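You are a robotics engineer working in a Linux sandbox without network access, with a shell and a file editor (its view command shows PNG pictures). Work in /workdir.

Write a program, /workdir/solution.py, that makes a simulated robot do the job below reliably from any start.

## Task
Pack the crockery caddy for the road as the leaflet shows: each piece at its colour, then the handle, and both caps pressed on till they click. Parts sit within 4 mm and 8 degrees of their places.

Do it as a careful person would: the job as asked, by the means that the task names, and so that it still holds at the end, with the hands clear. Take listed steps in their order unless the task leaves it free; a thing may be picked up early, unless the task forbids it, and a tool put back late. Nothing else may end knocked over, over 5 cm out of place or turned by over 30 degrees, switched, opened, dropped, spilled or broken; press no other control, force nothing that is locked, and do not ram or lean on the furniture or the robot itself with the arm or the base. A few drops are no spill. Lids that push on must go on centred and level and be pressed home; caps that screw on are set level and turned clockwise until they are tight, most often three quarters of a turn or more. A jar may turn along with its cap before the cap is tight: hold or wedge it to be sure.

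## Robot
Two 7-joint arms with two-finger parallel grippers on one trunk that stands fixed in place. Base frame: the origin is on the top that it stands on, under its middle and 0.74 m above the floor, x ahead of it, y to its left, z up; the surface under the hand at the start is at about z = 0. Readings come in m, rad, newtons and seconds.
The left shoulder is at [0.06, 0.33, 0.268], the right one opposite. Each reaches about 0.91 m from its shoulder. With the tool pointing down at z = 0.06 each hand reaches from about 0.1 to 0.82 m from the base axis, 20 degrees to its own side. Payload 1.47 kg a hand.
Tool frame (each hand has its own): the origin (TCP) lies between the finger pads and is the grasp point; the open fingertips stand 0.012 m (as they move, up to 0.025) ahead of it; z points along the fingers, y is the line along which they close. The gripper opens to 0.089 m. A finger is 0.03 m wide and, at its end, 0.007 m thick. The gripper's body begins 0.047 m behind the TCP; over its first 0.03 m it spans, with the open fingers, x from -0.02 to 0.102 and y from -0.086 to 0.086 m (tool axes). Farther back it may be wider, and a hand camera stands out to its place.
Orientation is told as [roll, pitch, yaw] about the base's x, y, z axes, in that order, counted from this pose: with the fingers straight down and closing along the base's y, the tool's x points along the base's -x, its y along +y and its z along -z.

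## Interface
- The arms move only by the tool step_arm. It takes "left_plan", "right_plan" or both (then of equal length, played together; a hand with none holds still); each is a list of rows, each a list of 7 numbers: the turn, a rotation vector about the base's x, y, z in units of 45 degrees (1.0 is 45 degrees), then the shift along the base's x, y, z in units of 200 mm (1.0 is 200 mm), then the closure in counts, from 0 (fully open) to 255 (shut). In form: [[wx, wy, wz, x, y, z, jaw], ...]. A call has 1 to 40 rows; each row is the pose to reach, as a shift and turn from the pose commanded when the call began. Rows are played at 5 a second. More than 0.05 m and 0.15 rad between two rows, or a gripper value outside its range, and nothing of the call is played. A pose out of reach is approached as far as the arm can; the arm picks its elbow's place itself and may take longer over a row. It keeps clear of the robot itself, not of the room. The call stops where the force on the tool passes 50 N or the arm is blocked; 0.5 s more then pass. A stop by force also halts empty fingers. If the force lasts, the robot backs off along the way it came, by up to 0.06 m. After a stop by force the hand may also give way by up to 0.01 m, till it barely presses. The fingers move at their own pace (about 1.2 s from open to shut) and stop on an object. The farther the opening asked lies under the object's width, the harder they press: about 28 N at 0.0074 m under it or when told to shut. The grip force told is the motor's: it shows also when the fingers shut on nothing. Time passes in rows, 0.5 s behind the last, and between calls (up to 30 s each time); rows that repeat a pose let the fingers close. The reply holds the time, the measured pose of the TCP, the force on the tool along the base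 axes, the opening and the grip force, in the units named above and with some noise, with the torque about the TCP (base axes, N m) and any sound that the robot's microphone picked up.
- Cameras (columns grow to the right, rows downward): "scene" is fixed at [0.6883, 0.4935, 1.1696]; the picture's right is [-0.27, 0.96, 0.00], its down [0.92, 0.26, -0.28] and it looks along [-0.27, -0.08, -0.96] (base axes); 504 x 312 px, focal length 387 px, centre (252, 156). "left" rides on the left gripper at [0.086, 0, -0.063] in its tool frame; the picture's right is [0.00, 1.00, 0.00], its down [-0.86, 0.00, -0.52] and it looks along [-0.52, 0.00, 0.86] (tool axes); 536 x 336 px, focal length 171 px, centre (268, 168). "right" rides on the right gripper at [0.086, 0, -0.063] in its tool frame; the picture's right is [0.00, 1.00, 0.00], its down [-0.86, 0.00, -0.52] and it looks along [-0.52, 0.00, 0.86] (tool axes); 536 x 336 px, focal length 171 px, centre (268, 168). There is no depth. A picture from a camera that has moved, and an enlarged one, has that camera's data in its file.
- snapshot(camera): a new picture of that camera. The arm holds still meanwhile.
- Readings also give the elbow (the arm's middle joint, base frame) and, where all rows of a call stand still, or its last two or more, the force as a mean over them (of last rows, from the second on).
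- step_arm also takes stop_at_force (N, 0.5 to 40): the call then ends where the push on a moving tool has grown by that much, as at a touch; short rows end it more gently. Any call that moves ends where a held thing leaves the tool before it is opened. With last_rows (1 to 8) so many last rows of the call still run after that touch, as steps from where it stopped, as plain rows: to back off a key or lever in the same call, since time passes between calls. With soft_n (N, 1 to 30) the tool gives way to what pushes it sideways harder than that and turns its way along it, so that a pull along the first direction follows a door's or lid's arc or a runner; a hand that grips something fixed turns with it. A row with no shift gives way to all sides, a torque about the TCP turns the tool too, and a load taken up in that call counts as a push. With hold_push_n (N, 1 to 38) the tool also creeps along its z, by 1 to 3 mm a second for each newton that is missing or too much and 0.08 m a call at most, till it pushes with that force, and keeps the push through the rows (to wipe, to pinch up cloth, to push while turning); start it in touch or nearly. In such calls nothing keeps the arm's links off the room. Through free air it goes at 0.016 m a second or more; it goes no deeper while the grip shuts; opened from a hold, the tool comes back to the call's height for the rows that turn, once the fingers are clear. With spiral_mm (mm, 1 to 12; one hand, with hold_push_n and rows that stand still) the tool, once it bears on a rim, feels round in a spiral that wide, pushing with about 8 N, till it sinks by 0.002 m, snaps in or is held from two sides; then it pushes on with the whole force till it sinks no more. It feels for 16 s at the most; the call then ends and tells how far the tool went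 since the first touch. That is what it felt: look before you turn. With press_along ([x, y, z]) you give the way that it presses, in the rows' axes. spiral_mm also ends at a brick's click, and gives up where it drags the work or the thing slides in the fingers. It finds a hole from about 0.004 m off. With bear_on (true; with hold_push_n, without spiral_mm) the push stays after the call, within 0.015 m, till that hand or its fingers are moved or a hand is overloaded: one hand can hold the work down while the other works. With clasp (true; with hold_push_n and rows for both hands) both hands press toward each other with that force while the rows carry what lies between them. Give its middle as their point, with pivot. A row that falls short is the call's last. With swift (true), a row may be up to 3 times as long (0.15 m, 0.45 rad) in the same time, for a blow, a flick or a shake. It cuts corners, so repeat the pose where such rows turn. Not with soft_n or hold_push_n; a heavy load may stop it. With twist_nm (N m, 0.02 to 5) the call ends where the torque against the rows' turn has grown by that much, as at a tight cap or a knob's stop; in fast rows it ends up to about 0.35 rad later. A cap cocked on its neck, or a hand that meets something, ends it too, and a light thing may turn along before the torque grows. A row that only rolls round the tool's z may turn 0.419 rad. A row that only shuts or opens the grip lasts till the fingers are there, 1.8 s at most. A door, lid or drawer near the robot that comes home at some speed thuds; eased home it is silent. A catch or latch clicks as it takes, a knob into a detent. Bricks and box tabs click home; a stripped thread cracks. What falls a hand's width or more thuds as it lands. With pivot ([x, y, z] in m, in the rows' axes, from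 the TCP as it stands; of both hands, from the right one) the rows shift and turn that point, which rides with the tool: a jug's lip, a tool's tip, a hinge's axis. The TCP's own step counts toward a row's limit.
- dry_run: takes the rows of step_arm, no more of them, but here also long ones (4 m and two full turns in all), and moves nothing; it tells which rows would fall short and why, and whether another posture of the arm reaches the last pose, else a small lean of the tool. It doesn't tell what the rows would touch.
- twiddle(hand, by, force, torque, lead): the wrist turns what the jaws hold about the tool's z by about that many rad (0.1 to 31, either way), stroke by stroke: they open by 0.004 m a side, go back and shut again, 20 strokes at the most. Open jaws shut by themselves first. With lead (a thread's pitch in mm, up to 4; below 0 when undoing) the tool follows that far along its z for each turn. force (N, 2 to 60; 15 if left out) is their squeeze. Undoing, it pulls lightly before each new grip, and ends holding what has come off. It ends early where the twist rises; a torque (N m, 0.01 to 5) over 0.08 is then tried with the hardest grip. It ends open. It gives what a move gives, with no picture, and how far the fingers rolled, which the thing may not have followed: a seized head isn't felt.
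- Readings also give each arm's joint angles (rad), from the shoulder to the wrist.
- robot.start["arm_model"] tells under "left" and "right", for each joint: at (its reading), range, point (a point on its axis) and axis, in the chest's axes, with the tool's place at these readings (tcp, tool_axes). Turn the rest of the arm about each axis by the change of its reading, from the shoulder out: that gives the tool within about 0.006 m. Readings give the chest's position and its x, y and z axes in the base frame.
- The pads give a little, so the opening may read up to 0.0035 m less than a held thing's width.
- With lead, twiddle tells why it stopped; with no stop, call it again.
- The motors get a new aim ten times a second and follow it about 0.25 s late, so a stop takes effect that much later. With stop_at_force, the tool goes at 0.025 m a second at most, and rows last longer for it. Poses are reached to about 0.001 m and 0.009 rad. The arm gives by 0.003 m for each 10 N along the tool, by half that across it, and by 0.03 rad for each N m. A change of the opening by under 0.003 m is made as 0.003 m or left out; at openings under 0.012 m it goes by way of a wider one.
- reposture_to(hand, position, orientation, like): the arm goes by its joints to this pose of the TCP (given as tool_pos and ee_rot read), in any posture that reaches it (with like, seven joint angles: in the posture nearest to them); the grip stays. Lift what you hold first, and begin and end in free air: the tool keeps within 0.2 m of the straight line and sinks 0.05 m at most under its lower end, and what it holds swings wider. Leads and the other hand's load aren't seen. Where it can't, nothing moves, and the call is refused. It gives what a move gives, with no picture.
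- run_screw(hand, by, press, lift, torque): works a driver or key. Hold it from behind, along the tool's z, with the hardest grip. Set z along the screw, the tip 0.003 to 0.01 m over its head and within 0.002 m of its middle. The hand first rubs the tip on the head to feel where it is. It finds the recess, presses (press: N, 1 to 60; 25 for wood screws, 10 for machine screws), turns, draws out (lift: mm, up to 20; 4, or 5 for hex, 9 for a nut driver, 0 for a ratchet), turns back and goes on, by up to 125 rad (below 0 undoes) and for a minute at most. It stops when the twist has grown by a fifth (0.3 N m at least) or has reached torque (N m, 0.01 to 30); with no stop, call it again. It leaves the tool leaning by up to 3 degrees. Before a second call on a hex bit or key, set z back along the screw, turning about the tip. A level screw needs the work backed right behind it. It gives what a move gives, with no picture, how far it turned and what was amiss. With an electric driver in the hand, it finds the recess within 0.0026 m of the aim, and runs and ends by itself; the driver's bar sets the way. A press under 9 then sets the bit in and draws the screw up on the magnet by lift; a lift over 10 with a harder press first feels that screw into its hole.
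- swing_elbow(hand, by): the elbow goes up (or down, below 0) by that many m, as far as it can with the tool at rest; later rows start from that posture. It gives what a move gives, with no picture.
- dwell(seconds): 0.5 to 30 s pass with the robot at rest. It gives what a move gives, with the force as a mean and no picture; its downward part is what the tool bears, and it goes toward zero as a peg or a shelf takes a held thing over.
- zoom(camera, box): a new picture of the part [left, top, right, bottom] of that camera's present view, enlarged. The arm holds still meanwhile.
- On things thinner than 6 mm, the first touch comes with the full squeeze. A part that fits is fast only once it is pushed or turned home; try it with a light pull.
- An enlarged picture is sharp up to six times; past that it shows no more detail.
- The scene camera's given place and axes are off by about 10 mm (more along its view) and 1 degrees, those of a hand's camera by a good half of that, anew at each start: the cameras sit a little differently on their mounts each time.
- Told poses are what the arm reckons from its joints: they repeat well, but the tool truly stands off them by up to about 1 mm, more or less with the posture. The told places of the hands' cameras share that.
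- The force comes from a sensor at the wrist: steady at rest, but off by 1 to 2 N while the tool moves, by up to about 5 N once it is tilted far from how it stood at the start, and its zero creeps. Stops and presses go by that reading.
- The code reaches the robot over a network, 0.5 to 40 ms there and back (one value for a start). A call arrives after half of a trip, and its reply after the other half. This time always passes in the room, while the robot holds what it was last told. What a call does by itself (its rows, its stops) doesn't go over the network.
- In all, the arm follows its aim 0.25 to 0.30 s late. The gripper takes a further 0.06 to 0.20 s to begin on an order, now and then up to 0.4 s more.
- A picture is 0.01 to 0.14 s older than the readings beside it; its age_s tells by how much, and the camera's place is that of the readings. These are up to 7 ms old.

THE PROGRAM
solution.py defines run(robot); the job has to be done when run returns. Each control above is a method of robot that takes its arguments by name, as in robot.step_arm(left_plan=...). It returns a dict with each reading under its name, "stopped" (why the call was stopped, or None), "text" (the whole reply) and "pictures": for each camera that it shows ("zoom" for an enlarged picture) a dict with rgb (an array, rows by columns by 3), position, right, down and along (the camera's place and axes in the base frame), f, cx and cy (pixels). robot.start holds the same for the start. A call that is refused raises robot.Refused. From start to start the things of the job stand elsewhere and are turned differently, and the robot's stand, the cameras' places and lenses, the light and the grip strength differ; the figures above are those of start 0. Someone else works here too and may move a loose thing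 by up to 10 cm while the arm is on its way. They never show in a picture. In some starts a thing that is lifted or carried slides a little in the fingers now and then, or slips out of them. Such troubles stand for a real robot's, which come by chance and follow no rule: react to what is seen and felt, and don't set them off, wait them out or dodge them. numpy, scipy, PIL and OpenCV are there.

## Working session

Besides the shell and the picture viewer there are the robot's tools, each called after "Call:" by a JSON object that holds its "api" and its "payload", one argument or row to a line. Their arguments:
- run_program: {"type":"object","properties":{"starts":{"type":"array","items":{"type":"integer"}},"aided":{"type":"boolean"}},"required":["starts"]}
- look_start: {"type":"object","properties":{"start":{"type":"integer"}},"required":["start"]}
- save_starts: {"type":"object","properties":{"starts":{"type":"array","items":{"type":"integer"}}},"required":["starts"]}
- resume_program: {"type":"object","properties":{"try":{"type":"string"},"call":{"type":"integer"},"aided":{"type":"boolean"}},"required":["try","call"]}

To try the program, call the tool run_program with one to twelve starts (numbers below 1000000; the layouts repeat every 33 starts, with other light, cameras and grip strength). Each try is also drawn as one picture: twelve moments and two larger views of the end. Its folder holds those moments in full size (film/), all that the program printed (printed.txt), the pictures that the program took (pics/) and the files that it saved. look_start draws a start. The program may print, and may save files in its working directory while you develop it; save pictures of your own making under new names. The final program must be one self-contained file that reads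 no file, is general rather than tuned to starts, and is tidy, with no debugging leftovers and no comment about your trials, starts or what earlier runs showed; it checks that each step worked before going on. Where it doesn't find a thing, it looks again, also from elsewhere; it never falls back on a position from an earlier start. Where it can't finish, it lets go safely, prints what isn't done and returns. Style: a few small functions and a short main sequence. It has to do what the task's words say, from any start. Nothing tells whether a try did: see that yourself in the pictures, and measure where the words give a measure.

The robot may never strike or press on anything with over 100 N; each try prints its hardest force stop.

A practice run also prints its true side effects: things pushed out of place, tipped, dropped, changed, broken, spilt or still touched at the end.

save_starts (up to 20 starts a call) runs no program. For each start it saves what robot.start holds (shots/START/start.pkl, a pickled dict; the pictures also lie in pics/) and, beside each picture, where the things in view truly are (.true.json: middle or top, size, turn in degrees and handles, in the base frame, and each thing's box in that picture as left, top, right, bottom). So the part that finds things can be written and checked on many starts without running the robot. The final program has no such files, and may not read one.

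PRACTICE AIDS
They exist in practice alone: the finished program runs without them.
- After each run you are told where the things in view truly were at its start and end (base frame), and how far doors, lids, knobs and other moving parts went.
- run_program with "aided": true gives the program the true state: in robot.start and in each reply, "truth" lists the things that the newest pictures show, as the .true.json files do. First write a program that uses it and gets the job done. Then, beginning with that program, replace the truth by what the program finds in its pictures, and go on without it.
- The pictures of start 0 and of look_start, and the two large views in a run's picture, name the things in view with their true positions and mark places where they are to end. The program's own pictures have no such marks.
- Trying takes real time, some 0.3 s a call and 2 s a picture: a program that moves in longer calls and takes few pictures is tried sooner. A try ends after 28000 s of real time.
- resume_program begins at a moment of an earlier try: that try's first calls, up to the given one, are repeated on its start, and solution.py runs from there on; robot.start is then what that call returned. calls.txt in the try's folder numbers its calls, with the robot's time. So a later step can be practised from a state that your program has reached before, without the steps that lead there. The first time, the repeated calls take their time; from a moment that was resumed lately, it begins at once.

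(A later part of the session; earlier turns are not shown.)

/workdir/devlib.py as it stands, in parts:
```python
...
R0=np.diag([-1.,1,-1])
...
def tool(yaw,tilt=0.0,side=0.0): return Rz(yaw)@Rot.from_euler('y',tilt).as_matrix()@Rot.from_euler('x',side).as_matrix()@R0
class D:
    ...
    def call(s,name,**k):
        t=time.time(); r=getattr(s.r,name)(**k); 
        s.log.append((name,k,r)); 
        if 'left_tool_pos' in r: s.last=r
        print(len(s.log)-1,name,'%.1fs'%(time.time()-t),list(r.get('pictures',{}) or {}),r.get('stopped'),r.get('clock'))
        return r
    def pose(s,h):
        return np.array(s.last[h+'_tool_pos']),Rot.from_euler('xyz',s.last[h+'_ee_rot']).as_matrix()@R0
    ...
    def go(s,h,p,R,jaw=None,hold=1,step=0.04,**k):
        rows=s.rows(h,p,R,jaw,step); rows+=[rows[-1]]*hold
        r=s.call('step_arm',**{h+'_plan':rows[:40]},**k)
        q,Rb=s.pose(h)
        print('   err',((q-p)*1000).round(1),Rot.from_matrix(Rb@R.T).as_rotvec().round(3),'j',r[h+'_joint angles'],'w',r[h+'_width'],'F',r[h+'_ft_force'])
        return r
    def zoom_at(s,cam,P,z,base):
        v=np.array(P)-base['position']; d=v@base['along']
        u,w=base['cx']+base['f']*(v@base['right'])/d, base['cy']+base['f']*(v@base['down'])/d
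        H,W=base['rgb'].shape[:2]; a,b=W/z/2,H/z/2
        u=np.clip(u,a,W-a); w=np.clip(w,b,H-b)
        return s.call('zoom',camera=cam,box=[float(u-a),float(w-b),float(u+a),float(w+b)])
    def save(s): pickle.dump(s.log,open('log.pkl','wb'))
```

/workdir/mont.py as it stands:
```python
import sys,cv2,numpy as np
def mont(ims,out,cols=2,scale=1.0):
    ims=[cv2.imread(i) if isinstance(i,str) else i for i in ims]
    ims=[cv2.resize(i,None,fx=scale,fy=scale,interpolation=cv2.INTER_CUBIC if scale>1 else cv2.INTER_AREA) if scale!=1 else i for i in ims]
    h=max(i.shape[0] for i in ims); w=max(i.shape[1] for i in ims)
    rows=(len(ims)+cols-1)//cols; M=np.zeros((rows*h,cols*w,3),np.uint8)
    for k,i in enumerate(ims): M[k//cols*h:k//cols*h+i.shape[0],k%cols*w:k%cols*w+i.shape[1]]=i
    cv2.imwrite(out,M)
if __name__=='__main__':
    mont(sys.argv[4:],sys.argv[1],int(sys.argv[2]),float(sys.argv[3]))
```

View /workdir/v/a.png

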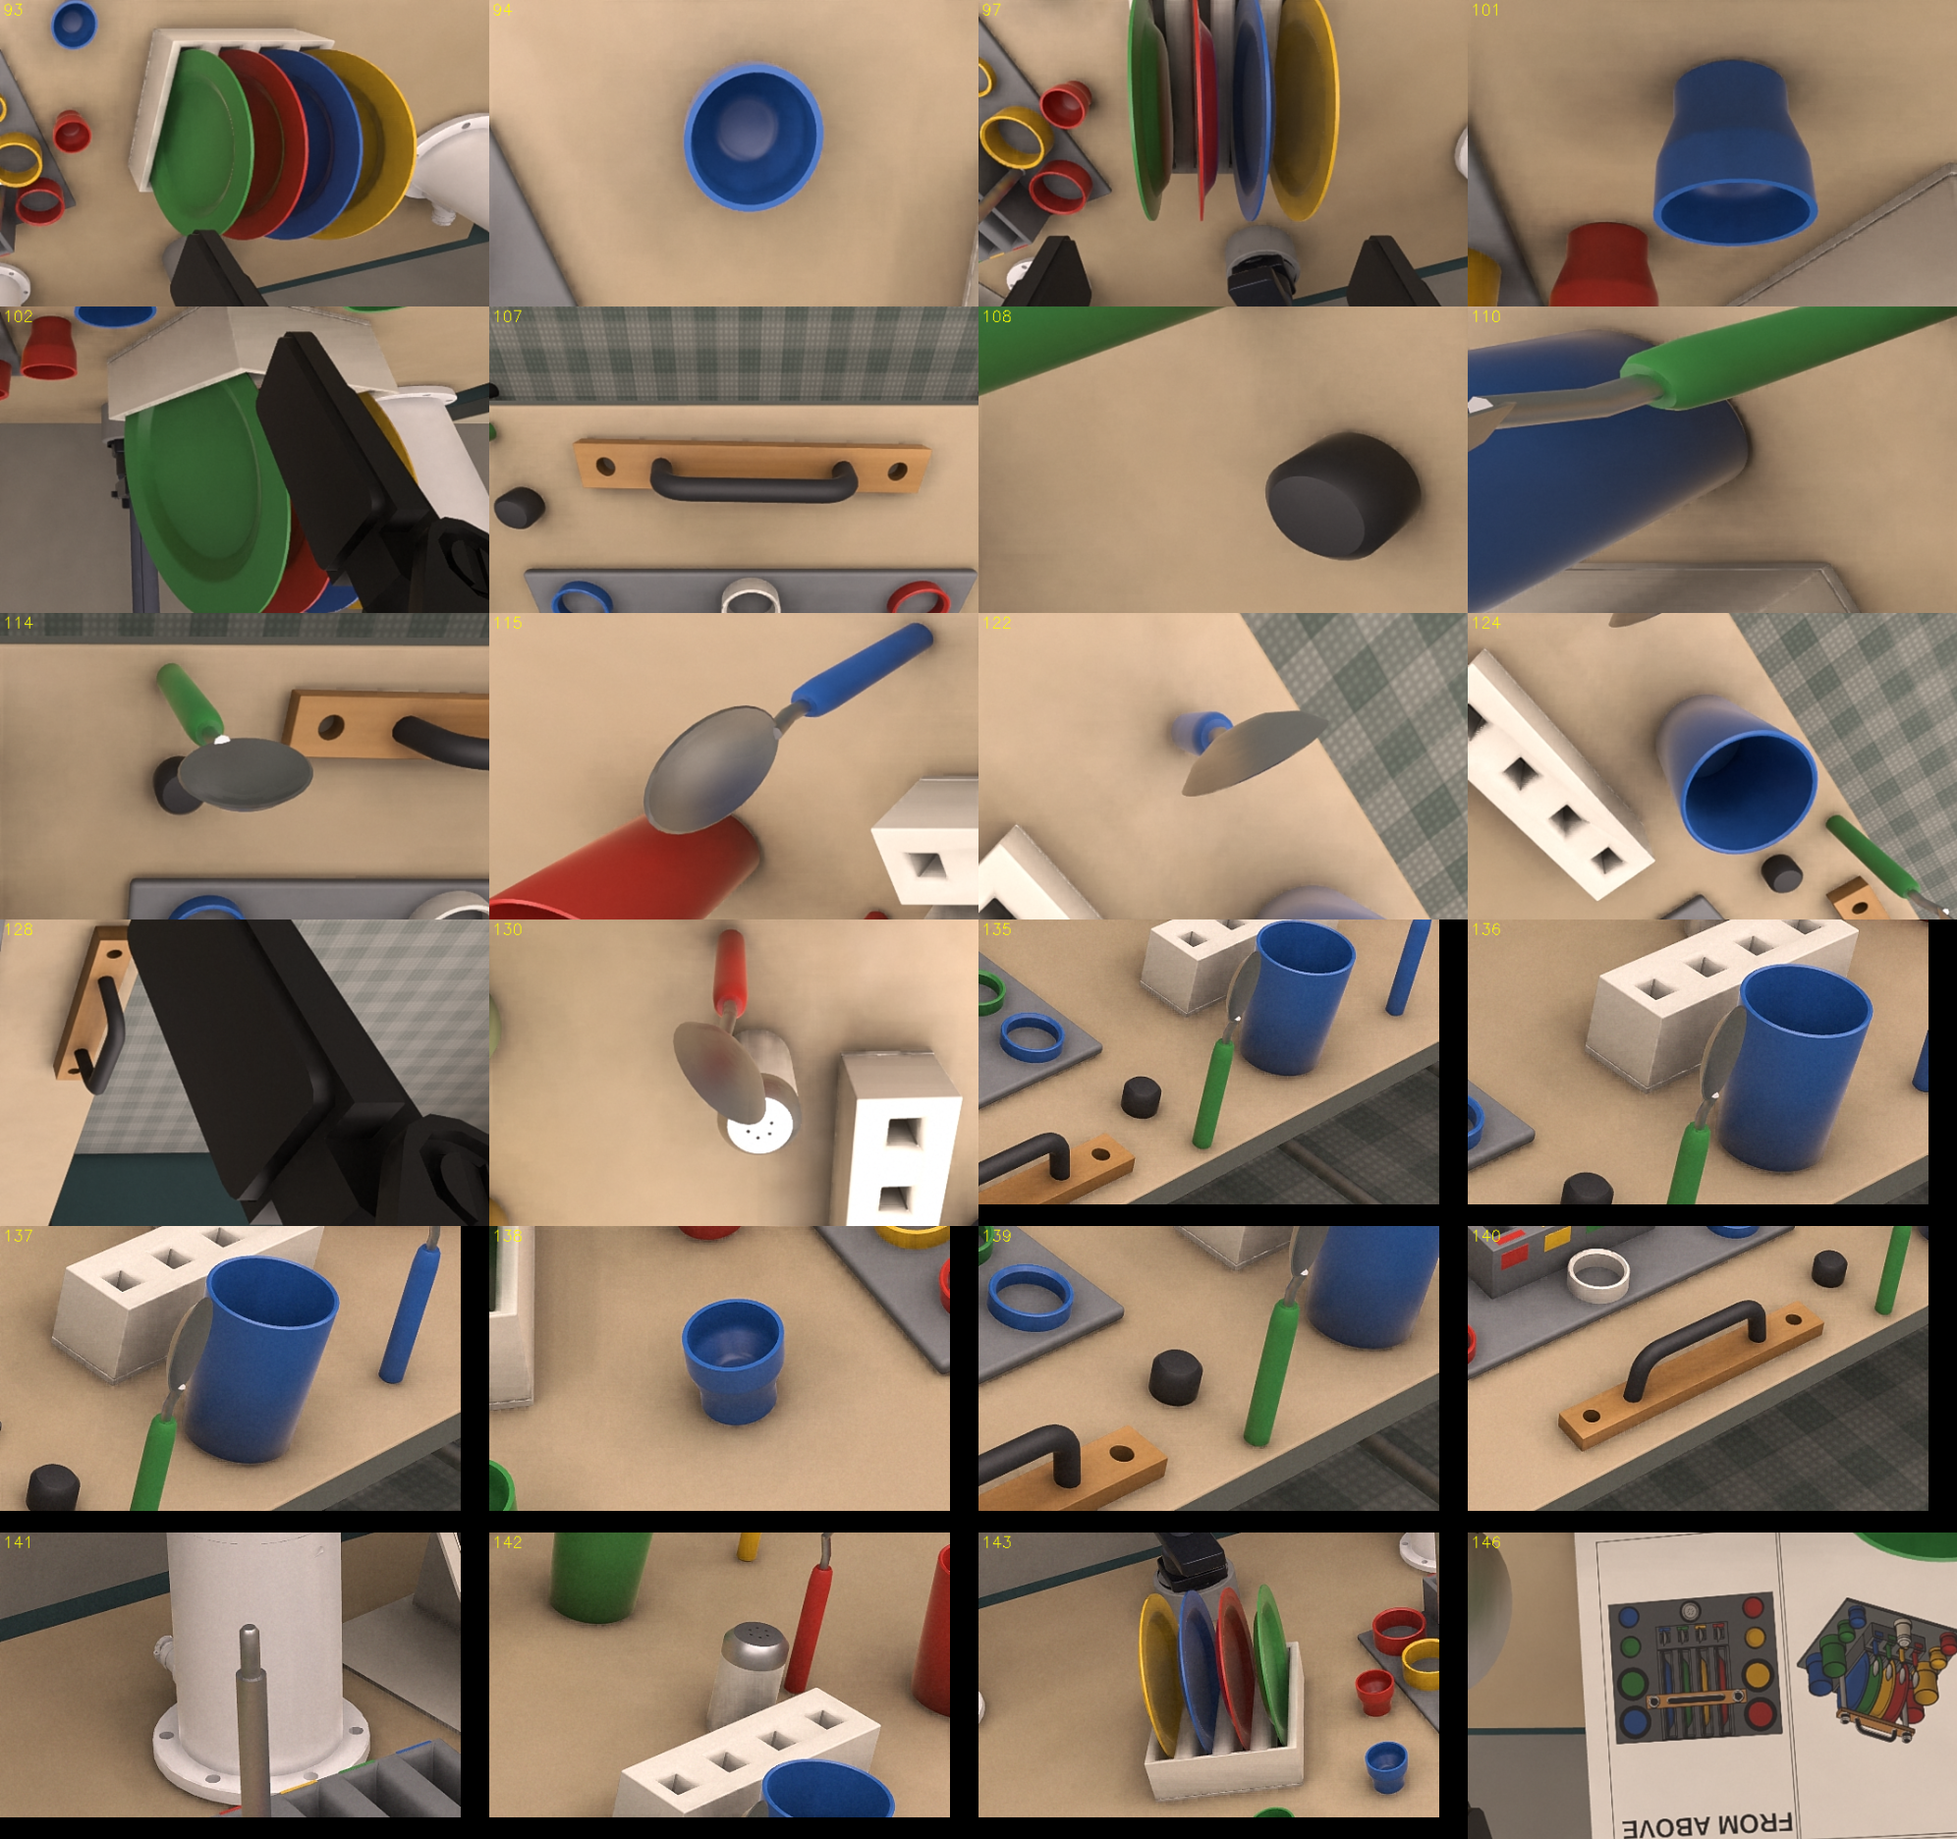

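```bash
cd /workdir; cat >> devlib.py <<'E'

def skew(a): return np.array([[0,-a[2],a[1]],[a[2],0,-a[0]],[-a[1],a[0],0]])
class Kin:
    def __init__(s,st,h):
        m=st['arm_model'][h]; s.at=np.array(m['at']); c=np.array(st['chest position'])
        s.pt=np.array(m['point'])+c; s.ax=np.array(m['axis']); s.ax/=np.linalg.norm(s.ax,axis=1)[:,None]
        s.tcp=np.array(m['tcp'])+c; s.R=np.array(m['tool_axes']).T; s.rng=np.array(m['range']); s.sg=np.sign(s.ax[0,2])
    def fk(s,q):
        n=len(q); R=np.tile(np.eye(3),(n,1,1)); t=np.zeros((n,3)); P=[];A=[]
        for i in range(7):
            P.append(R@s.pt[i]+t);A.append(R@s.ax[i])
            K=skew(s.ax[i]); a=(q[:,i]-s.at[i])[:,None,None]
            R=R@(np.eye(3)+np.sin(a)*K+(1-np.cos(a))*(K@K)); t=P[-1]-R@s.pt[i]
        return R@s.tcp+t,R@s.R,np.stack(P,1),np.stack(A,1)
    def ik(s,p,R,j3=0.0):
        p=np.atleast_2d(p); R=R.reshape(-1,3,3); w=p-0.247*R[:,:,2]-s.pt[0]
        az=np.arctan2(w[:,1],w[:,0]); yaw=np.arctan2(-R[:,0,1],R[:,1,1])
        q=np.tile([0,-0.2,j3,2.0,0,1.3,0],(len(p),1)); q[:,0]=s.sg*az-j3; q[:,6]=-s.sg*((yaw-az)%(2*np.pi)-np.pi)
        free=np.array([1,1,0,1,1,1,1.])
        for it in range(40):
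            x,Rx,P,A=s.fk(q); e=np.hstack([p-x,0.3*Rot.from_matrix(R@Rx.transpose(0,2,1)).as_rotvec()])
            J=np.concatenate([np.cross(A,x[:,None]-P),0.3*A],2)*free[:,None]
            dq=(J@np.linalg.solve(J.transpose(0,2,1)@J+1e-5*np.eye(6),e[...,None]))[...,0]
            q+=dq/np.maximum(1,np.abs(dq).max(1,keepdims=True)/0.3)
        q[:,6]=(q[:,6]+np.pi)%(2*np.pi)-np.pi
        return q,np.linalg.norm(e,axis=1)
def rep(d,h,p,R,j3=0.0):
    k=Kin(d.r.start,h); q,e=k.ik(np.array(p,float),R,j3); P=k.fk(q)[2][0]
    print('   plan',q[0].round(2),e.round(4),'j3pt',P[2].round(3))
    assert e[0]<1e-3 and P[2][0]>-0.12
    r=d.call('reposture_to',hand=h,position=list(map(float,p)),orientation=Rot.from_matrix(R@R0).as_euler('xyz').tolist(),like=q[0].tolist())
    x,Rb=d.pose(h)
    print('   err',((x-p)*1000).round(1),Rot.from_matrix(Rb@R.T).as_rotvec().round(3),'j',r[h+'_joint angles'])
    assert not r['stopped'],r['text']
    return r
E
cat > e3.py <<'E'
def run(robot):
    d=D(robot)
    sc=robot.start['pictures']['scene']
    def look(P,zs):
        b=d.call('snapshot',camera='left')['pictures']['left']
        for p,z in zip(P,zs): d.zoom_at('left',p,z,b)
    try:
        d.go('right',[0.46,0.08,0.36],tool(0))
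        r=rep(d,'right',(0.48,-0.45,0.36),tool(-1.5))
        print(r['text'])
        d.go('left',[0.1,0.73,0.38],tool(0))
        rep(d,'left',(0.42,0.55,0.33),tool(-1.5))
        C=np.array([0.28,0.29,0.02])
        for p,yaw,tilt in [((0.36,0.46,0.27),-1.57,0),((0.38,0.36,0.26),-2.3,0.0),((0.38,0.29,0.25),-3.14,0),((0.42,0.29,0.36),-3.14,0),((0.50,0.29,0.22),-3.14,0.3),((0.33,0.29,0.27),-3.14,0.4),((0.38,0.2,0.26),-3.9,0),((0.33,0.13,0.27),-4.7,0),((0.36,0.22,0.33),-4.7,-0.3),((0.42,0.29,0.3),-5.6,-0.4)]:
            rep(d,'left',p,tool(yaw,tilt))
            look([C,C+[0.08,0.08,0],C+[0.08,-0.08,0],C+[-0.08,0.08,0],C+[-0.08,-0.08,0],C+[-0.06,0.085,0.17],C+[-0.06,-0.085,0.17]],[2,3.5,3.5,3.5,3.5,6,6])
        for p,yaw,tilt in [((0.42,0.6,0.3),-3.14,0.4),((0.40,0.5,0.35),-4.0,0.3),((0.33,0.85,0.3),-2.6,0.3)]:
            rep(d,'left',p,tool(yaw,tilt))
            look([(-0.03,0.68,0.15)],[1.6])
        rep(d,'left',(0.13,0.79,0.27),tool(-3.14,0.0))
        look([(0.04,0.8,0.05),(0.04,0.73,0.05)],[6,6])
        rep(d,'left',(0.14,0.56,0.3),tool(-3.14,0.5))
        look([(0.04,0.48,0.05),(0.04,0.56,0.05)],[5,6])
        d.call('snapshot',camera='scene')
    finally:
        d.save()
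E
sed -i 's/(0.50,0.29,0.22),-3.14,0.3)/(0.50,0.29,0.22),-3.14,-0.3)/; s/(0.33,0.29,0.27),-3.14,0.4)/(0.33,0.29,0.29),-3.14,-0.4)/; s/-4.7,-0.3)/-4.7,0.3)/; s/-5.6,-0.4)/-5.6,0.4)/; s/0.3),-3.14,0.4),((0.40,0.5,0.35),-4.0,0.3),((0.33,0.85,0.3),-2.6,0.3)/0.3),-3.14,-0.4),((0.40,0.5,0.35),-4.0,-0.3),((0.33,0.85,0.3),-2.6,-0.3)/; s/tool(-3.14,0.5))/tool(-3.14,-0.1))/; s/(0.14,0.56,0.3)/(0.18,0.62,0.3)/' e3.py
cat devlib.py e3.py > solution.py; python3 - <<'E'
from devlib import *
st=pickle.load(open('shots/2/start.pkl','rb'))
k=Kin(st,'left')
for p,yaw,tilt in [((0.42,0.55,0.33),-1.5,0),((0.36,0.46,0.27),-1.57,0),((0.38,0.36,0.26),-2.3,0.0),((0.38,0.29,0.25),-3.14,0),((0.42,0.29,0.36),-3.14,0),((0.50,0.29,0.22),-3.14,-0.3),((0.33,0.29,0.29),-3.14,-0.4),((0.38,0.2,0.26),-3.9,0),((0.33,0.13,0.27),-4.7,0),((0.36,0.22,0.33),-4.7,0.3),((0.42,0.29,0.3),-5.6,0.4),((0.42,0.6,0.3),-3.14,-0.4),((0.40,0.5,0.35),-4.0,-0.3),((0.33,0.85,0.3),-2.6,-0.3),((0.13,0.79,0.27),-3.14,0),((0.18,0.62,0.3),-3.14,-0.1)]:
    q,e=k.ik(np.array(p),tool(yaw,tilt)); print(q.round(2),e.round(4),k.fk(q)[2][0][2].round(3),tool(yaw,tilt)[:,2].round(2))
E
```

```text
[[-0.55 -0.19  0.    1.96  0.    1.38  1.09]] [0.] [0.012 0.301 0.555] [ 0.  0. -1.]
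[[-0.41 -0.52  0.    2.4   0.    1.26  1.16]] [0.] [-0.073  0.273  0.523] [ 0.  0. -1.]
[[-0.09 -0.53  0.    2.44  0.    1.23  0.75]] [0.] [-0.088  0.316  0.52 ] [ 0.  0. -1.]
[[ 0.12 -0.52  0.    2.46  0.    1.2   0.13]] [0.] [-0.085  0.348  0.522] [ 0.  0. -1.]
[[ 0.11 -0.39  0.    2.04  0.    1.48  0.11]] [0.] [-0.05   0.342  0.539] [ 0.  0. -1.]
[[0.08 0.16 0.   1.84 0.02 1.44 0.07]] [0.] [0.106 0.327 0.557] [-0.3  -0.   -0.96]
[[ 0.11 -0.36  0.    2.19  0.04  1.71  0.11]] [0.] [-0.041  0.341  0.543] [-0.39 -0.   -0.92]
[[ 0.39 -0.44  0.    2.37  0.    1.21 -0.37]] [0.] [-0.056  0.378  0.532] [ 0.  0. -1.]
[[ 0.64 -0.48  0.    2.38  0.    1.25 -0.92]] [0.] [-0.049  0.411  0.527] [ 0.  0. -1.]
[[ 0.14 -0.61  0.    2.33  0.3   1.38 -1.47]] [0.] [-0.106  0.353  0.508] [ 0.   -0.3  -0.96]
[[-0.05 -0.14  0.    1.97  0.23  1.64 -2.53]] [0.] [0.02  0.328 0.558] [-0.3  -0.25 -0.92]
[[-0.53  0.19  0.    1.58 -0.2   1.72 -0.52]] [0.] [0.108 0.358 0.555] [-0.39 -0.   -0.92]
[[-0.29 -0.25  0.    1.95 -0.27  1.56 -1.13]] [0.] [-0.009  0.31   0.552] [-0.19  0.22 -0.96]
[[-1.03  0.79  0.    0.66 -0.15  1.96 -0.52]] [0.] [0.168 0.508 0.474] [-0.25 -0.15 -0.96]
[[-1.42 -0.04  0.    1.96 -0.    1.22 -1.42]] [0.] [0.058 0.319 0.561] [ 0.  0. -1.]
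[[-1.11 -0.53  0.    2.32 -0.09  1.4  -1.09]] [0.] [-0.006  0.197  0.521] [-0.1 -0.  -1. ]
```

Call:
{"api": "run_program", "payload": {
  "starts": [2],
  "aided": true
}}

```text
start 2: the program ran to its end; ended at 36 s after 112 calls; force stops 0; side effects: none; picture: runs/005_start2/film.png
truly, at the start (base frame, m): red picnic plate middle [0.226, 0.003, 0.089], turned 96.0 degrees; red picnic cup middle [0.268, 0.558, 0.043], turned 92.0 degrees; red egg cup middle [0.468, -0.103, 0.019], turned -129.0 degrees; red picnic spoon middle [0.214, 0.732, 0.073], turned -178.0 degrees; yellow picnic plate middle [0.233, -0.068, 0.089], turned 96.0 degrees; yellow picnic cup middle [0.446, 0.768, 0.043], turned 41.0 degrees; yellow egg cup middle [0.441, -0.002, 0.019], turned -68.0 degrees; yellow picnic spoon middle [0.139, 0.468, 0.073], turned -42.0 degrees; green picnic plate middle [0.223, 0.039, 0.089], turned 96.0 degrees; green picnic cup middle [0.521, 0.557, 0.043], turned 43.0 degrees; green egg cup middle [0.39, 0.077, 0.019], turned 103.0 degrees; green picnic spoon middle [0.396, 0.632, 0.073], turned 147.0 degrees; blue picnic plate middle [0.23, -0.033, 0.089], turned 96.0 degrees; blue picnic cup middle [0.353, 0.757, 0.043], turned -172.0 degrees; blue egg cup middle [0.339, -0.198, 0.019], turned -15.0 degrees; blue picnic spoon middle [0.204, 0.854, 0.073], turned -14.0 degrees
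truly, at the end (base frame, m): red picnic plate middle [0.226, 0.003, 0.089], turned 96.0 degrees; red picnic cup middle [0.268, 0.558, 0.043], turned 92.0 degrees; red egg cup middle [0.468, -0.103, 0.019], turned -129.0 degrees; red picnic spoon middle [0.214, 0.732, 0.073], turned -178.0 degrees; yellow picnic plate middle [0.233, -0.068, 0.089], turned 96.0 degrees; yellow picnic cup middle [0.446, 0.768, 0.043], turned 41.0 degrees; yellow egg cup middle [0.441, -0.002, 0.019], turned -68.0 degrees; yellow picnic spoon middle [0.139, 0.468, 0.073], turned -42.0 degrees; green picnic plate middle [0.223, 0.039, 0.089], turned 96.0 degrees; green picnic cup middle [0.521, 0.557, 0.043], turned 43.0 degrees; green egg cup middle [0.39, 0.077, 0.019], turned 103.0 degrees; green picnic spoon middle [0.396, 0.632, 0.073], turned 147.0 degrees; blue picnic plate middle [0.23, -0.033, 0.089], turned 96.0 degrees; blue picnic cup middle [0.353, 0.757, 0.043], turned -172.0 degrees; blue egg cup middle [0.339, -0.198, 0.019], turned -15.0 degrees; blue picnic spoon middle [0.204, 0.854, 0.073], turned -14.0 degrees
.14 -0.61  0.    2.33  0.3   1.38 -1.47] [0.] j3pt [-0.106  0.353  0.508]
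77 reposture_to 1.5s [] None 23.5
   err [-0.1  0.7  0.5] [-0.004  0.002  0.001] j [0.155, -0.611, -0.017, 2.332, 0.297, 1.382, -1.466]
78 snapshot 0.8s ['left'] None None
79 zoom 0.5s ['zoom'] None None
80 zoom 0.6s ['zoom'] None None
81 zoom 0.5s ['zoom'] None None
82 zoom 0.4s ['zoom'] None None
83 zoom 0.4s ['zoom'] None None
84 zoom 0.4s ['zoom'] None None
85 zoom 0.4s ['zoom'] None None
   plan [-0.05 -0.14  0.    1.97  0.23  1.64 -2.53] [0.] j3pt [0.02  0.328 0.558]
86 reposture_to 1.8s [] None 25.6
   err [ 0.   0.7 -0.1] [-0.005 -0.001 -0.004] j [-0.051, -0.136, -0.003, 1.969, 0.236, 1.637, -2.539]
87 snapshot 0.7s ['left'] None None
88 zoom 0.5s ['zoom'] None None
89 zoom 0.5s ['zoom'] None None
90 zoom 0.5s ['zoom'] None None
91 zoom 0.4s ['zoom'] None None
92 zoom 0.4s ['zoom'] None None
93 zoom 0.4s ['zoom'] None None
94 zoom 0.3s ['zoom'] None None
   plan [-0.53  0.19  0.    1.58 -0.2   1.72 -0.52] [0.] j3pt [0.108 0.358 0.555]
95 reposture_to 2.9s [] None 28.6
   err [-0.4  0.9 -0.2] [-0.     0.     0.002] j [-0.447, 0.194, -0.098, 1.58, -0.185, 1.714, -0.536]
96 snapshot 0.6s ['left'] None None
97 zoom 0.4s ['zoom'] None None
   plan [-0.29 -0.25  0.    1.95 -0.27  1.56 -1.13] [0.] j3pt [-0.009  0.31   0.552]
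98 reposture_to 1.4s [] None 30.1
   err [ 0.1 -0.4 -0.2] [ 0.003 -0.    -0.005] j [-0.307, -0.25, 0.017, 1.957, -0.271, 1.559, -1.133]
99 snapshot 0.6s ['left'] None None
100 zoom 0.5s ['zoom'] None None
   plan [-1.03  0.79  0.    0.66 -0.15  1.96 -0.52] [0.] j3pt [0.168 0.508 0.474]
101 reposture_to 2.2s [] None 32.5
   err [-0.2  0.8 -0.1] [-0.003  0.    -0.   ] j [-1.016, 0.808, -0.031, 0.628, -0.127, 1.97, -0.534]
102 snapshot 1.0s ['left'] None None
103 zoom 0.5s ['zoom'] None None
   plan [-1.42 -0.04  0.    1.96 -0.    1.22 -1.42] [0.] j3pt [0.058 0.319 0.561]
104 reposture_to 2.2s [] None 34.7
   err [-0.5  0.2 -0.1] [ 0.    -0.002  0.002] j [-1.353, -0.038, -0.068, 1.962, 0.0, 1.216, -1.417]
105 snapshot 0.5s ['left'] None None
106 zoom 0.4s ['zoom'] None None
107 zoom 0.4s ['zoom'] None None
   plan [-1.11 -0.53  0.    2.32 -0.09  1.4  -1.09] [0.] j3pt [-0.006  0.197  0.521]
108 reposture_to 1.3s [] None 36.1
   err [ 0.3 -0.4  0.2] [ 0.005 -0.002 -0.002] j [-1.079, -0.536, -0.024, 2.323, -0.103, 1.396, -1.079]
109 snapshot 0.4s ['left'] None None
110 zoom 0.4s ['zoom'] None None
111 zoom 0.4s ['zoom'] None None
112 snapshot 0.4s ['scene'] None None
```

```bash
cd /workdir; d=$(ls -d runs/* | tail -1); echo $d; grep -v zoom $d/printed.txt | grep -v snapshot | grep -v "^left_\|^right_\|^chest" | cut -c1-170 | head -70
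```

```text
runs/005_start2
1 step_arm 1.2s [] None 1.2
   err [-0.5  0.1  0.1] [0.    0.    0.002] j [0.501, 0.398, 0.422, 1.175, -0.159, 1.6, -2.253] w 0.0888 F [0.0, 0.1, -0.1]
   plan [-0.28 -0.14  0.    1.81  0.    1.47 -1.92] [0.] j3pt [ 0.022 -0.319  0.558]
2 reposture_to 2.3s [] None 3.6
   err [ 0.8  1.1 -0.1] [-0.002 -0.004  0.002] j [-0.164, -0.14, -0.101, 1.815, -0.014, 1.461, -1.908]
clock: 3.6
3 step_arm 1.2s [] None 4.9
   err [-0.4  0.   0.2] [ 0.     0.002 -0.002] j [-1.47, -0.243, 0.0, 1.857, -0.002, 1.527, 1.67] w 0.0888 F [0.1, 0.1, -0.2]
   plan [-0.55 -0.19  0.    1.96  0.    1.38  1.09] [0.] j3pt [0.012 0.301 0.555]
4 reposture_to 2.5s [] None 7.5
   err [-0.5  0.8  0. ] [ 0.002  0.    -0.001] j [-0.555, -0.195, 0.003, 1.958, 0.0, 1.379, 1.089]
   plan [-0.41 -0.52  0.    2.4   0.    1.26  1.16] [0.] j3pt [-0.073  0.273  0.523]
5 reposture_to 2.2s [] None 9.6
   err [ 0.2  0.6 -0.2] [0.002 0.002 0.004] j [-0.415, -0.513, 0.005, 2.398, 0.0, 1.258, 1.166]
   plan [-0.09 -0.53  0.    2.44  0.    1.23  0.75] [0.] j3pt [-0.088  0.316  0.52 ]
14 reposture_to 1.2s [] None 10.9
   err [ 0.6 -0.2 -0.3] [-0.     0.003 -0.004] j [-0.105, -0.527, 0.01, 2.436, 0.005, 1.234, 0.74]
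   plan [ 0.12 -0.52  0.    2.46  0.    1.2   0.13] [0.] j3pt [-0.085  0.348  0.522]
23 reposture_to 1.4s [] None 12.5
   err [0.6 0.6 0.5] [-0.003  0.003 -0.003] j [0.133, -0.52, -0.009, 2.459, -0.002, 1.206, 0.124]
   plan [ 0.11 -0.39  0.    2.04  0.    1.48  0.11] [0.] j3pt [-0.05   0.342  0.539]
32 reposture_to 2.0s [] None 14.6
   err [-0.6 -0.5  0. ] [-0.004  0.002  0.002] j [0.126, -0.386, -0.012, 2.044, 0.0, 1.487, 0.117]
   plan [0.08 0.16 0.   1.84 0.02 1.44 0.07] [0.] j3pt [0.106 0.327 0.557]
41 reposture_to 1.3s [] None 16.0
   err [-0.5  0.2 -0.5] [ 0.002  0.002 -0.003] j [0.108, 0.159, -0.033, 1.84, 0.026, 1.445, 0.068]
   plan [ 0.11 -0.36  0.    2.19  0.04  1.71  0.11] [0.] j3pt [-0.041  0.341  0.543]
50 reposture_to 2.0s [] None 18.2
   err [0.7 0.  0. ] [0.002 0.    0.001] j [0.122, -0.353, -0.012, 2.187, 0.04, 1.705, 0.112]
   plan [ 0.39 -0.44  0.    2.37  0.    1.21 -0.37] [0.] j3pt [-0.056  0.378  0.532]
59 reposture_to 1.9s [] None 20.4
   err [ 0.7 -0.3 -0.3] [0.004 0.001 0.005] j [0.372, -0.44, 0.014, 2.372, 0.002, 1.211, -0.37]
   plan [ 0.64 -0.48  0.    2.38  0.    1.25 -0.92] [0.] j3pt [-0.049  0.411  0.527]
68 reposture_to 1.4s [] None 21.9
   err [0.  0.  0.1] [-0.002  0.002 -0.002] j [0.627, -0.482, 0.007, 2.375, 0.007, 1.25, -0.929]
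   plan [ 0.14 -0.61  0.    2.33  0.3   1.38 -1.47] [0.] j3pt [-0.106  0.353  0.508]
77 reposture_to 1.5s [] None 23.5
   err [-0.1  0.7  0.5] [-0.004  0.002  0.001] j [0.155, -0.611, -0.017, 2.332, 0.297, 1.382, -1.466]
   plan [-0.05 -0.14  0.    1.97  0.23  1.64 -2.53] [0.] j3pt [0.02  0.328 0.558]
86 reposture_to 1.8s [] None 25.6
   err [ 0.   0.7 -0.1] [-0.005 -0.001 -0.004] j [-0.051, -0.136, -0.003, 1.969, 0.236, 1.637, -2.539]
   plan [-0.53  0.19  0.    1.58 -0.2   1.72 -0.52] [0.] j3pt [0.108 0.358 0.555]
95 reposture_to 2.9s [] None 28.6
   err [-0.4  0.9 -0.2] [-0.     0.     0.002] j [-0.447, 0.194, -0.098, 1.58, -0.185, 1.714, -0.536]
   plan [-0.29 -0.25  0.    1.95 -0.27  1.56 -1.13] [0.] j3pt [-0.009  0.31   0.552]
98 reposture_to 1.4s [] None 30.1
   err [ 0.1 -0.4 -0.2] [ 0.003 -0.    -0.005] j [-0.307, -0.25, 0.017, 1.957, -0.271, 1.559, -1.133]
   plan [-1.03  0.79  0.    0.66 -0.15  1.96 -0.52] [0.] j3pt [0.168 0.508 0.474]
101 reposture_to 2.2s [] None 32.5
   err [-0.2  0.8 -0.1] [-0.003  0.    -0.   ] j [-1.016, 0.808, -0.031, 0.628, -0.127, 1.97, -0.534]
   plan [-1.42 -0.04  0.    1.96 -0.    1.22 -1.42] [0.] j3pt [0.058 0.319 0.561]
104 reposture_to 2.2s [] None 34.7
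   err [-0.5  0.2 -0.1] [ 0.    -0.002  0.002] j [-1.353, -0.038, -0.068, 1.962, 0.0, 1.216, -1.417]
   plan [-1.11 -0.53  0.    2.32 -0.09  1.4  -1.09] [0.] j3pt [-0.006  0.197  0.521]
108 reposture_to 1.3s [] None 36.1
   err [ 0.3 -0.4  0.2] [ 0.005 -0.002 -0.002] j [-1.079, -0.536, -0.024, 2.323, -0.103, 1.396, -1.079]
```

```bash
cd /workdir; python3 - <<'E'
import pickle,cv2
from mont import mont
L=pickle.load(open('runs/005_start2/log.pkl','rb'))
g=lambda i:list(L[i][2]['pictures'].values())[0]['rgb'][::-1,::-1,::-1].copy()
mont([g(i) for i in [106,107,110,97]],'v/a.png',2,1.8)
E
```

```text
(no output)
```

View /workdir/v/a.png

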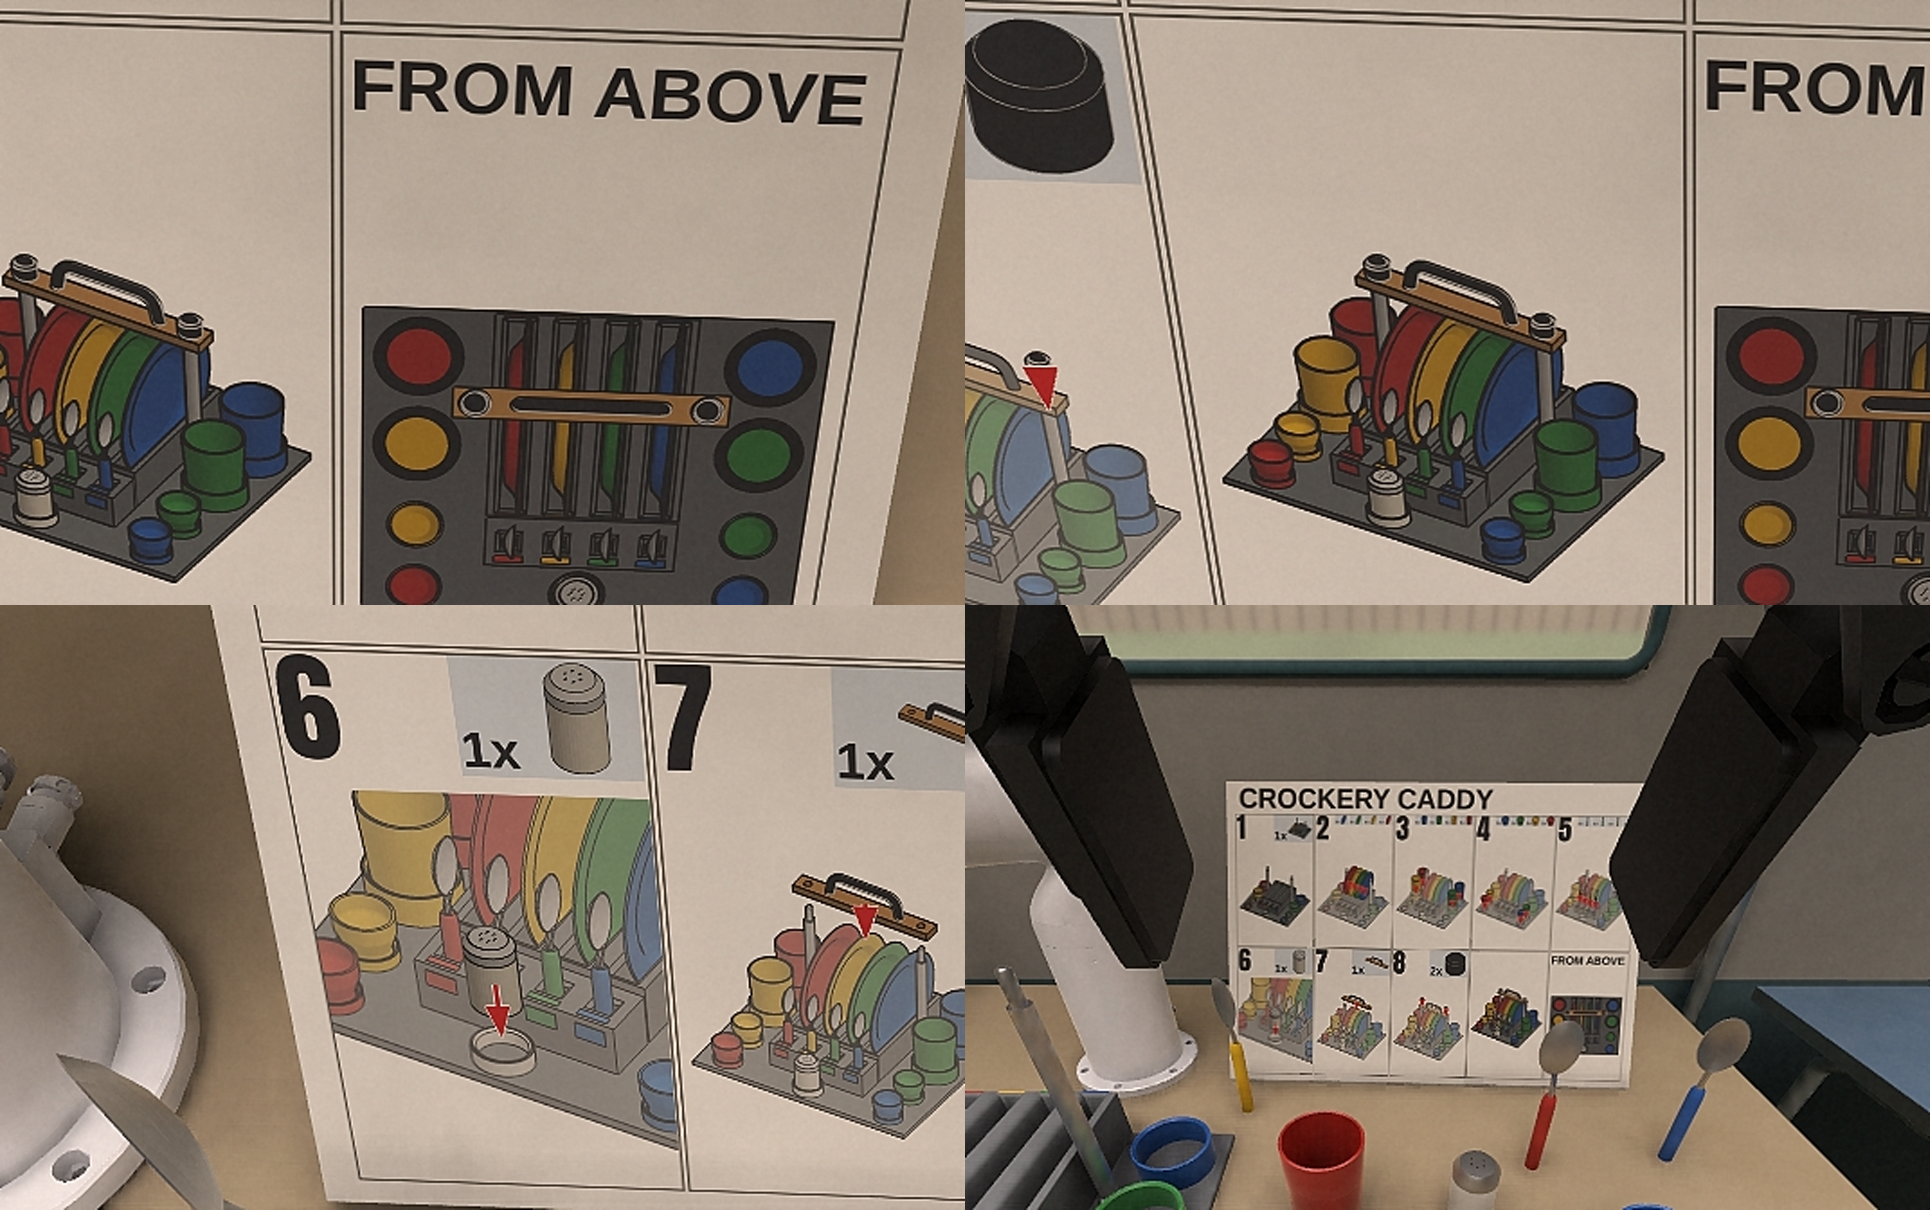

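```bash
cd /workdir; cat > vis.py <<'E'
import numpy as np, cv2, pickle
from scipy.spatial.transform import Rotation as Rot
from scipy.optimize import least_squares
np.set_printoptions(precision=4,suppress=True,linewidth=170)
TINT=dict(red=(1,-1,0),yellow=(0,1,-1),green=(-1,1,0),blue=(-1,0,1),white=(.4,.4,.4),black=(-.4,-.4,-.4),wood=(1,0,-1))
def frame(p=(0,0,0),w=(0,0,0)):
    T=np.eye(4);T[:3,:3]=Rot.from_rotvec(w).as_matrix();T[:3,3]=p;return T
def apply(T,X): return X@T[:3,:3].T+T[:3,3]
inv=np.linalg.inv
class View:
    def __init__(s,pic,fix=np.eye(4)):
        s.rgb=pic['rgb']; s.img=cv2.GaussianBlur(pic['rgb'].astype(np.float32),(0,0),0.8)
        s.told=np.eye(4); s.told[:3,:3]=Rot.from_matrix(np.array([pic['right'],pic['down'],pic['along']]).T).as_matrix(); s.told[:3,3]=pic['position']
        s.f=pic['f']; s.c=np.array([pic['cx'],pic['cy']])-0.5; s.fix=fix
    @property
    def pose(s): return s.told@s.fix
    def px(s,X):
        Y=apply(inv(s.pose),np.asarray(X,float)); return s.f*Y[...,:2]/np.maximum(Y[...,2:],1e-3)+s.c,Y[...,2]
    def back(s,uv,z):
        d=s.pose[:3,:3]@np.r_[(np.array(uv)-s.c)/s.f,1]; p=s.pose[:3,3]; return p+d*(z-p[2])/d[2]
def disc(r,z,x=0,y=0,n=72):
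    a=np.arange(n)*2*np.pi/n; return np.c_[x+r*np.cos(a),y+r*np.sin(a),np.full(n,z)]
def box(xs,ys,zs): return np.array([[x,y,z] for x in xs for y in ys for z in zs],float)
def outline(v,X,n=60):
    uv,d=v.px(X)
    if d.min()<0.01: return None
    h=cv2.convexHull(uv.astype(np.float32),returnPoints=False)[:,0]; g=np.roll(h,-1)
    e=uv[g]-uv[h]; l=np.linalg.norm(e,axis=1)+1e-9; c=np.r_[0,np.cumsum(l)]
    s=(np.arange(n)+.5)*c[-1]/n; k=np.searchsorted(c,s)-1; t=((s-c[k])/l[k])[:,None]
    return h[k],g[k],t,np.c_[e[k,1],-e[k,0]]/l[k,None]
def edges(v,X,tint,reach,n=60,least=4):
    o=outline(v,X,n)
    if o is None: return None
    i,j,t,nr=o; uv,d=v.px(X[i]*(1-t)+X[j]*t)
    span=np.maximum(reach*v.f/d,2.0); m=int(min(40,np.ceil(span.max()*1.5))); u=np.linspace(-1,1,2*m+1)
    off=span[:,None]*u
    def val(o):
        q=(uv[:,None]+o[...,None]*nr[:,None]).astype(np.float32)
        a=cv2.remap(v.img,q[...,0],q[...,1],cv2.INTER_LINEAR,borderValue=(np.nan,)*3); return a
    D=val(off-1)-val(off+1)
    G=np.nan_to_num(D@np.array(tint,np.float32) if tint is not None else np.linalg.norm(D,axis=2)*.6)
    k=np.argmax(G*(1-.5*u**2),1); r=np.arange(len(k))
    for _ in range(3):
        k=np.clip(k,1,2*m-1); k=k+np.argmax(np.c_[G[r,k-1],G[r,k],G[r,k+1]],1)-1
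    ok=(k>0)&(k<2*m)&(G[r,k]>least); k=np.clip(k,1,2*m-1)
    a,b,c=G[r,k-1],G[r,k],G[r,k+1]; o=off[r,k]+span/m*np.clip(.5*(a-c)/np.minimum(a-2*b+c,-1e-6),-1,1)
    return i[ok],j[ok],t[ok],nr[ok],(uv+o[:,None]*nr)[ok],b[ok]
def draw(v,feats,obs=None,scale=1):
    I=cv2.resize(v.rgb[...,::-1].copy(),None,fx=scale,fy=scale,interpolation=cv2.INTER_CUBIC)
    for X,*_ in feats:
        uv,d=v.px(X)
        if d.min()>0.01:
            h=cv2.convexHull(((uv+.5)*scale-.5).astype(np.float32)); cv2.polylines(I,[np.clip(h*16,-1e6,1e6).astype(np.int32)],True,(255,0,255),1,cv2.LINE_AA,4)
    return I
def views_of(run,ids):
    L=pickle.load(open(run+'/log.pkl','rb'))
    return [View(list(L[i][2]['pictures'].values())[0]) for i in ids]
def general_fit(model,x0,views,setup,reaches,n=60,prior=None,verbose=True):
    x=np.array(x0,float)
    for reach in reaches:
        setup(x); F=model(x)
        obs=[(v,k,e) for v in views for k,(X,t) in enumerate(F) if (e:=edges(v,X,t,reach,n)) is not None and len(e[0])]
        def res(x):
            setup(x); F=model(x); out=[]
            P={id(v):inv(v.pose) for v in views}
            for v,k,(i,j,t,nr,uv,b) in obs:
                X=F[k][0]; Y=apply(P[id(v)],X[i]*(1-t)+X[j]*t)
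                out.append((((v.f*Y[:,:2]/Y[:,2:]+v.c)-uv)*nr).sum(1)*Y[:,2]/v.f*1000)
            if prior is not None: out.append((x-x0)*prior)
            return np.concatenate(out)
        s=least_squares(res,x,loss='cauchy',f_scale=max(reach*1000/5,.12),x_scale=1e-3,max_nfev=8); x=s.x
        if verbose: print('reach',reach,'n',len(s.fun),'med',np.median(np.abs(s.fun)).round(3))
    setup(x); return x,obs
E
python3 - <<'E'
from vis import *
import json
m=json.load(open('runs/002_start2/pics/008_zoom.json')); m['rgb']=cv2.imread('runs/002_start2/pics/008_zoom.png')
v=View(m)
for n,u,w,z in [('Rbig',1270,768,.028),('Rbig e',1328,768,.028),('Ybig',1263,893,.028),('Ys',1260,1030,.016),('Ys e',1299,1030,.016),('Rs',1254,1137,.016),('W',1493,1138,.02),('W e',1534,1138,.02),('Bs',1731,1137,.016),('Gs',1728,1030,.016),('Gb',1728,893,.028),('Bb',1725,768,.028),('c',1211,725,.006),('c',1788,727,.006),('c',1806,1190,.006),('c',1180,1190,.006),('pb',1344,852,.006),('pb',1650,852,.006),('pt',1306,690,.2),('pt',1665,691,.2),('sl',1366,688,.052),('sl',1630,688,.052),('sl',1631,987,.052),('sl',1357,987,.052),('sp',1355,996,.044),('sp',1632,1076,.044),('h',1389,1036,.044),('h',1598,1036,.044),('tag',1367,1060,.044),('tag',1409,1072,.044),('tag2',1368,983,.052),('tag2',1411,987,.052)]:
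    print(n,v.back(((u-1008)/2,(w-624)/2),z))
E
```

```text
Rbig [0.1878 0.1607 0.028 ]
Rbig e [0.1875 0.1933 0.028 ]
Ybig [0.2629 0.1614 0.028 ]
Ys [0.3378 0.1627 0.016 ]
Ys e [0.3376 0.1839 0.016 ]
Rs [0.3972 0.1632 0.016 ]
W [0.3977 0.2904 0.02  ]
W e [0.3975 0.3121 0.02  ]
Bs [0.3949 0.4167 0.016 ]
Gs [0.3355 0.4161 0.016 ]
Gb [0.2606 0.4166 0.028 ]
Bb [0.1855 0.4162 0.028 ]
c [0.1509 0.1215 0.006 ]
c [0.1492 0.4545 0.006 ]
c [0.4209 0.4567 0.006 ]
c [0.4239 0.1242 0.006 ]
pb [0.2293 0.2021 0.006 ]
pb [0.2278 0.3746 0.006 ]
pt [0.2243 0.2029 0.2   ]
pt [0.2232 0.3754 0.2   ]
sl [0.1493 0.2151 0.052 ]
sl [0.1479 0.3623 0.052 ]
sl [0.3235 0.3627 0.052 ]
sl [0.3248 0.2181 0.052 ]
sp [0.3272 0.2164 0.044 ]
sp [0.3699 0.3634 0.044 ]
h [0.3492 0.2353 0.044 ]
h [0.3482 0.3455 0.044 ]
tag [0.3625 0.2243 0.044 ]
tag [0.3688 0.2466 0.044 ]
tag2 [0.3226 0.2238 0.052 ]
tag2 [0.3246 0.2466 0.052 ]
```

```bash
cd /workdir; cat > fit_caddy.py <<'E'
from vis import *
from mont import mont
import sys
run='runs/005_start2'
base=[6,15,24,33,42,51,60,69,78,87]
views=views_of(run,[b+k for b in base for k in (1,2,3,4,5)])
P0=dict(x=.225,y=.289,a=0.008,z=0.0,c0=0,c1=0,c2=0,c3=0,c4=0,c5=0,ry=.1275,xa=-.0375,xb=.0375,xc=.1125,xd=.172,xw=.1735,rb=.0325,rs=.0212,rw=.0217,zb=.028,zs=.016,zw=.02,pitch=.0367,tx0=.1385,tx1=.1448,tw=.011,tz=.044,ux0=.0985,ux1=.1005,uz=.052,vx0=-.0755,vx1=-.0735,bx0=-.075,bx1=.198,by=.1665,bz=.006)
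N=list(P0)
def model(x):
    p=dict(zip(N,x)); T=frame((p['x'],p['y'],0),(0,0,p['a'])); F=[]
    for c,xx,s,r,z in [('red','xa',-1,'rb','zb'),('yellow','xb',-1,'rb','zb'),('yellow','xc',-1,'rs','zs'),('red','xd',-1,'rs','zs'),('blue','xa',1,'rb','zb'),('green','xb',1,'rb','zb'),('green','xc',1,'rs','zs'),('blue','xd',1,'rs','zs'),('white','xw',0,'rw','zw')]:
        F.append((disc(p[r],p[z],p[xx],s*p['ry']),TINT[c]))
    for k,c in enumerate(['red','yellow','green','blue']):
        y=(k-1.5)*p['pitch']; ys=(y-p['tw'],y+p['tw'])
        F+=[(box((p['tx0'],p['tx1']),ys,[p['tz']]),TINT[c]),(box((p['ux0'],p['ux1']),ys,[p['uz']]),TINT[c]),(box((p['vx0'],p['vx1']),ys,[p['uz']]),TINT[c])]
    F.append((box((p['bx0'],p['bx1']),(-p['by'],p['by']),[0,p['bz']]),(-1,0,1)))
    return [(apply(T,X),t) for X,t in F]
def setup(x):
    f=frame(x[4:7],x[7:10])
    for v in views: v.fix=f
x0=np.array(list(P0.values()))
pr=np.full(len(x0),1e5); pr[:10]=10
x,obs=general_fit(model,x0,views[::5],setup,[.015,.01,.006,.004],prior=pr,n=30)
pr[10:]=50
x,obs=general_fit(model,x,views,setup,[.005,.004,.003,.002,.0015,.001],prior=pr,n=30)
print({k:round(float(a),4) for k,a in zip(N,x)})
pickle.dump((N,x),open('caddy_fit.pkl','wb'))
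mont([draw(views[i],model(x),scale=1.2) for i in (0,11,12,13,20,35,38,41,45)],'v/a.png',3)
E
time python3 fit_caddy.py
```

```text
reach 0.015 n 2033 med 6.183
reach 0.01 n 1685 med 3.727
reach 0.006 n 1287 med 2.328
reach 0.004 n 984 med 1.448
reach 0.005 n 3431 med 1.184
reach 0.004 n 3495 med 0.737
reach 0.003 n 3477 med 0.427
reach 0.002 n 3341 med 0.352
reach 0.0015 n 3184 med 0.328
reach 0.001 n 3064 med 0.305
{'x': 0.2204, 'y': 0.2973, 'a': 0.0023, 'z': -0.0, 'c0': 0.0075, 'c1': -0.0126, 'c2': 0.0021, 'c3': -0.0453, 'c4': -0.0219, 'c5': -0.0068, 'ry': 0.1231, 'xa': -0.0289, 'xb': 0.038, 'xc': 0.1131, 'xd': 0.1712, 'xw': 0.1666, 'rb': 0.0253, 'rs': 0.0213, 'rw': 0.0215, 'zb': 0.0335, 'zs': 0.027, 'zw': 0.0264, 'pitch': 0.0344, 'tx0': 0.137, 'tx1': 0.1396, 'tw': 0.0112, 'tz': 0.0615, 'ux0': 0.0985, 'ux1': 0.1005, 'uz': 0.0553, 'vx0': -0.0702, 'vx1': -0.0644, 'bx0': -0.0627, 'bx1': 0.1892, 'by': 0.159, 'bz': 0.0159}
real	0m20.217s
user	0m26.612s
sys	0m0.200s
```

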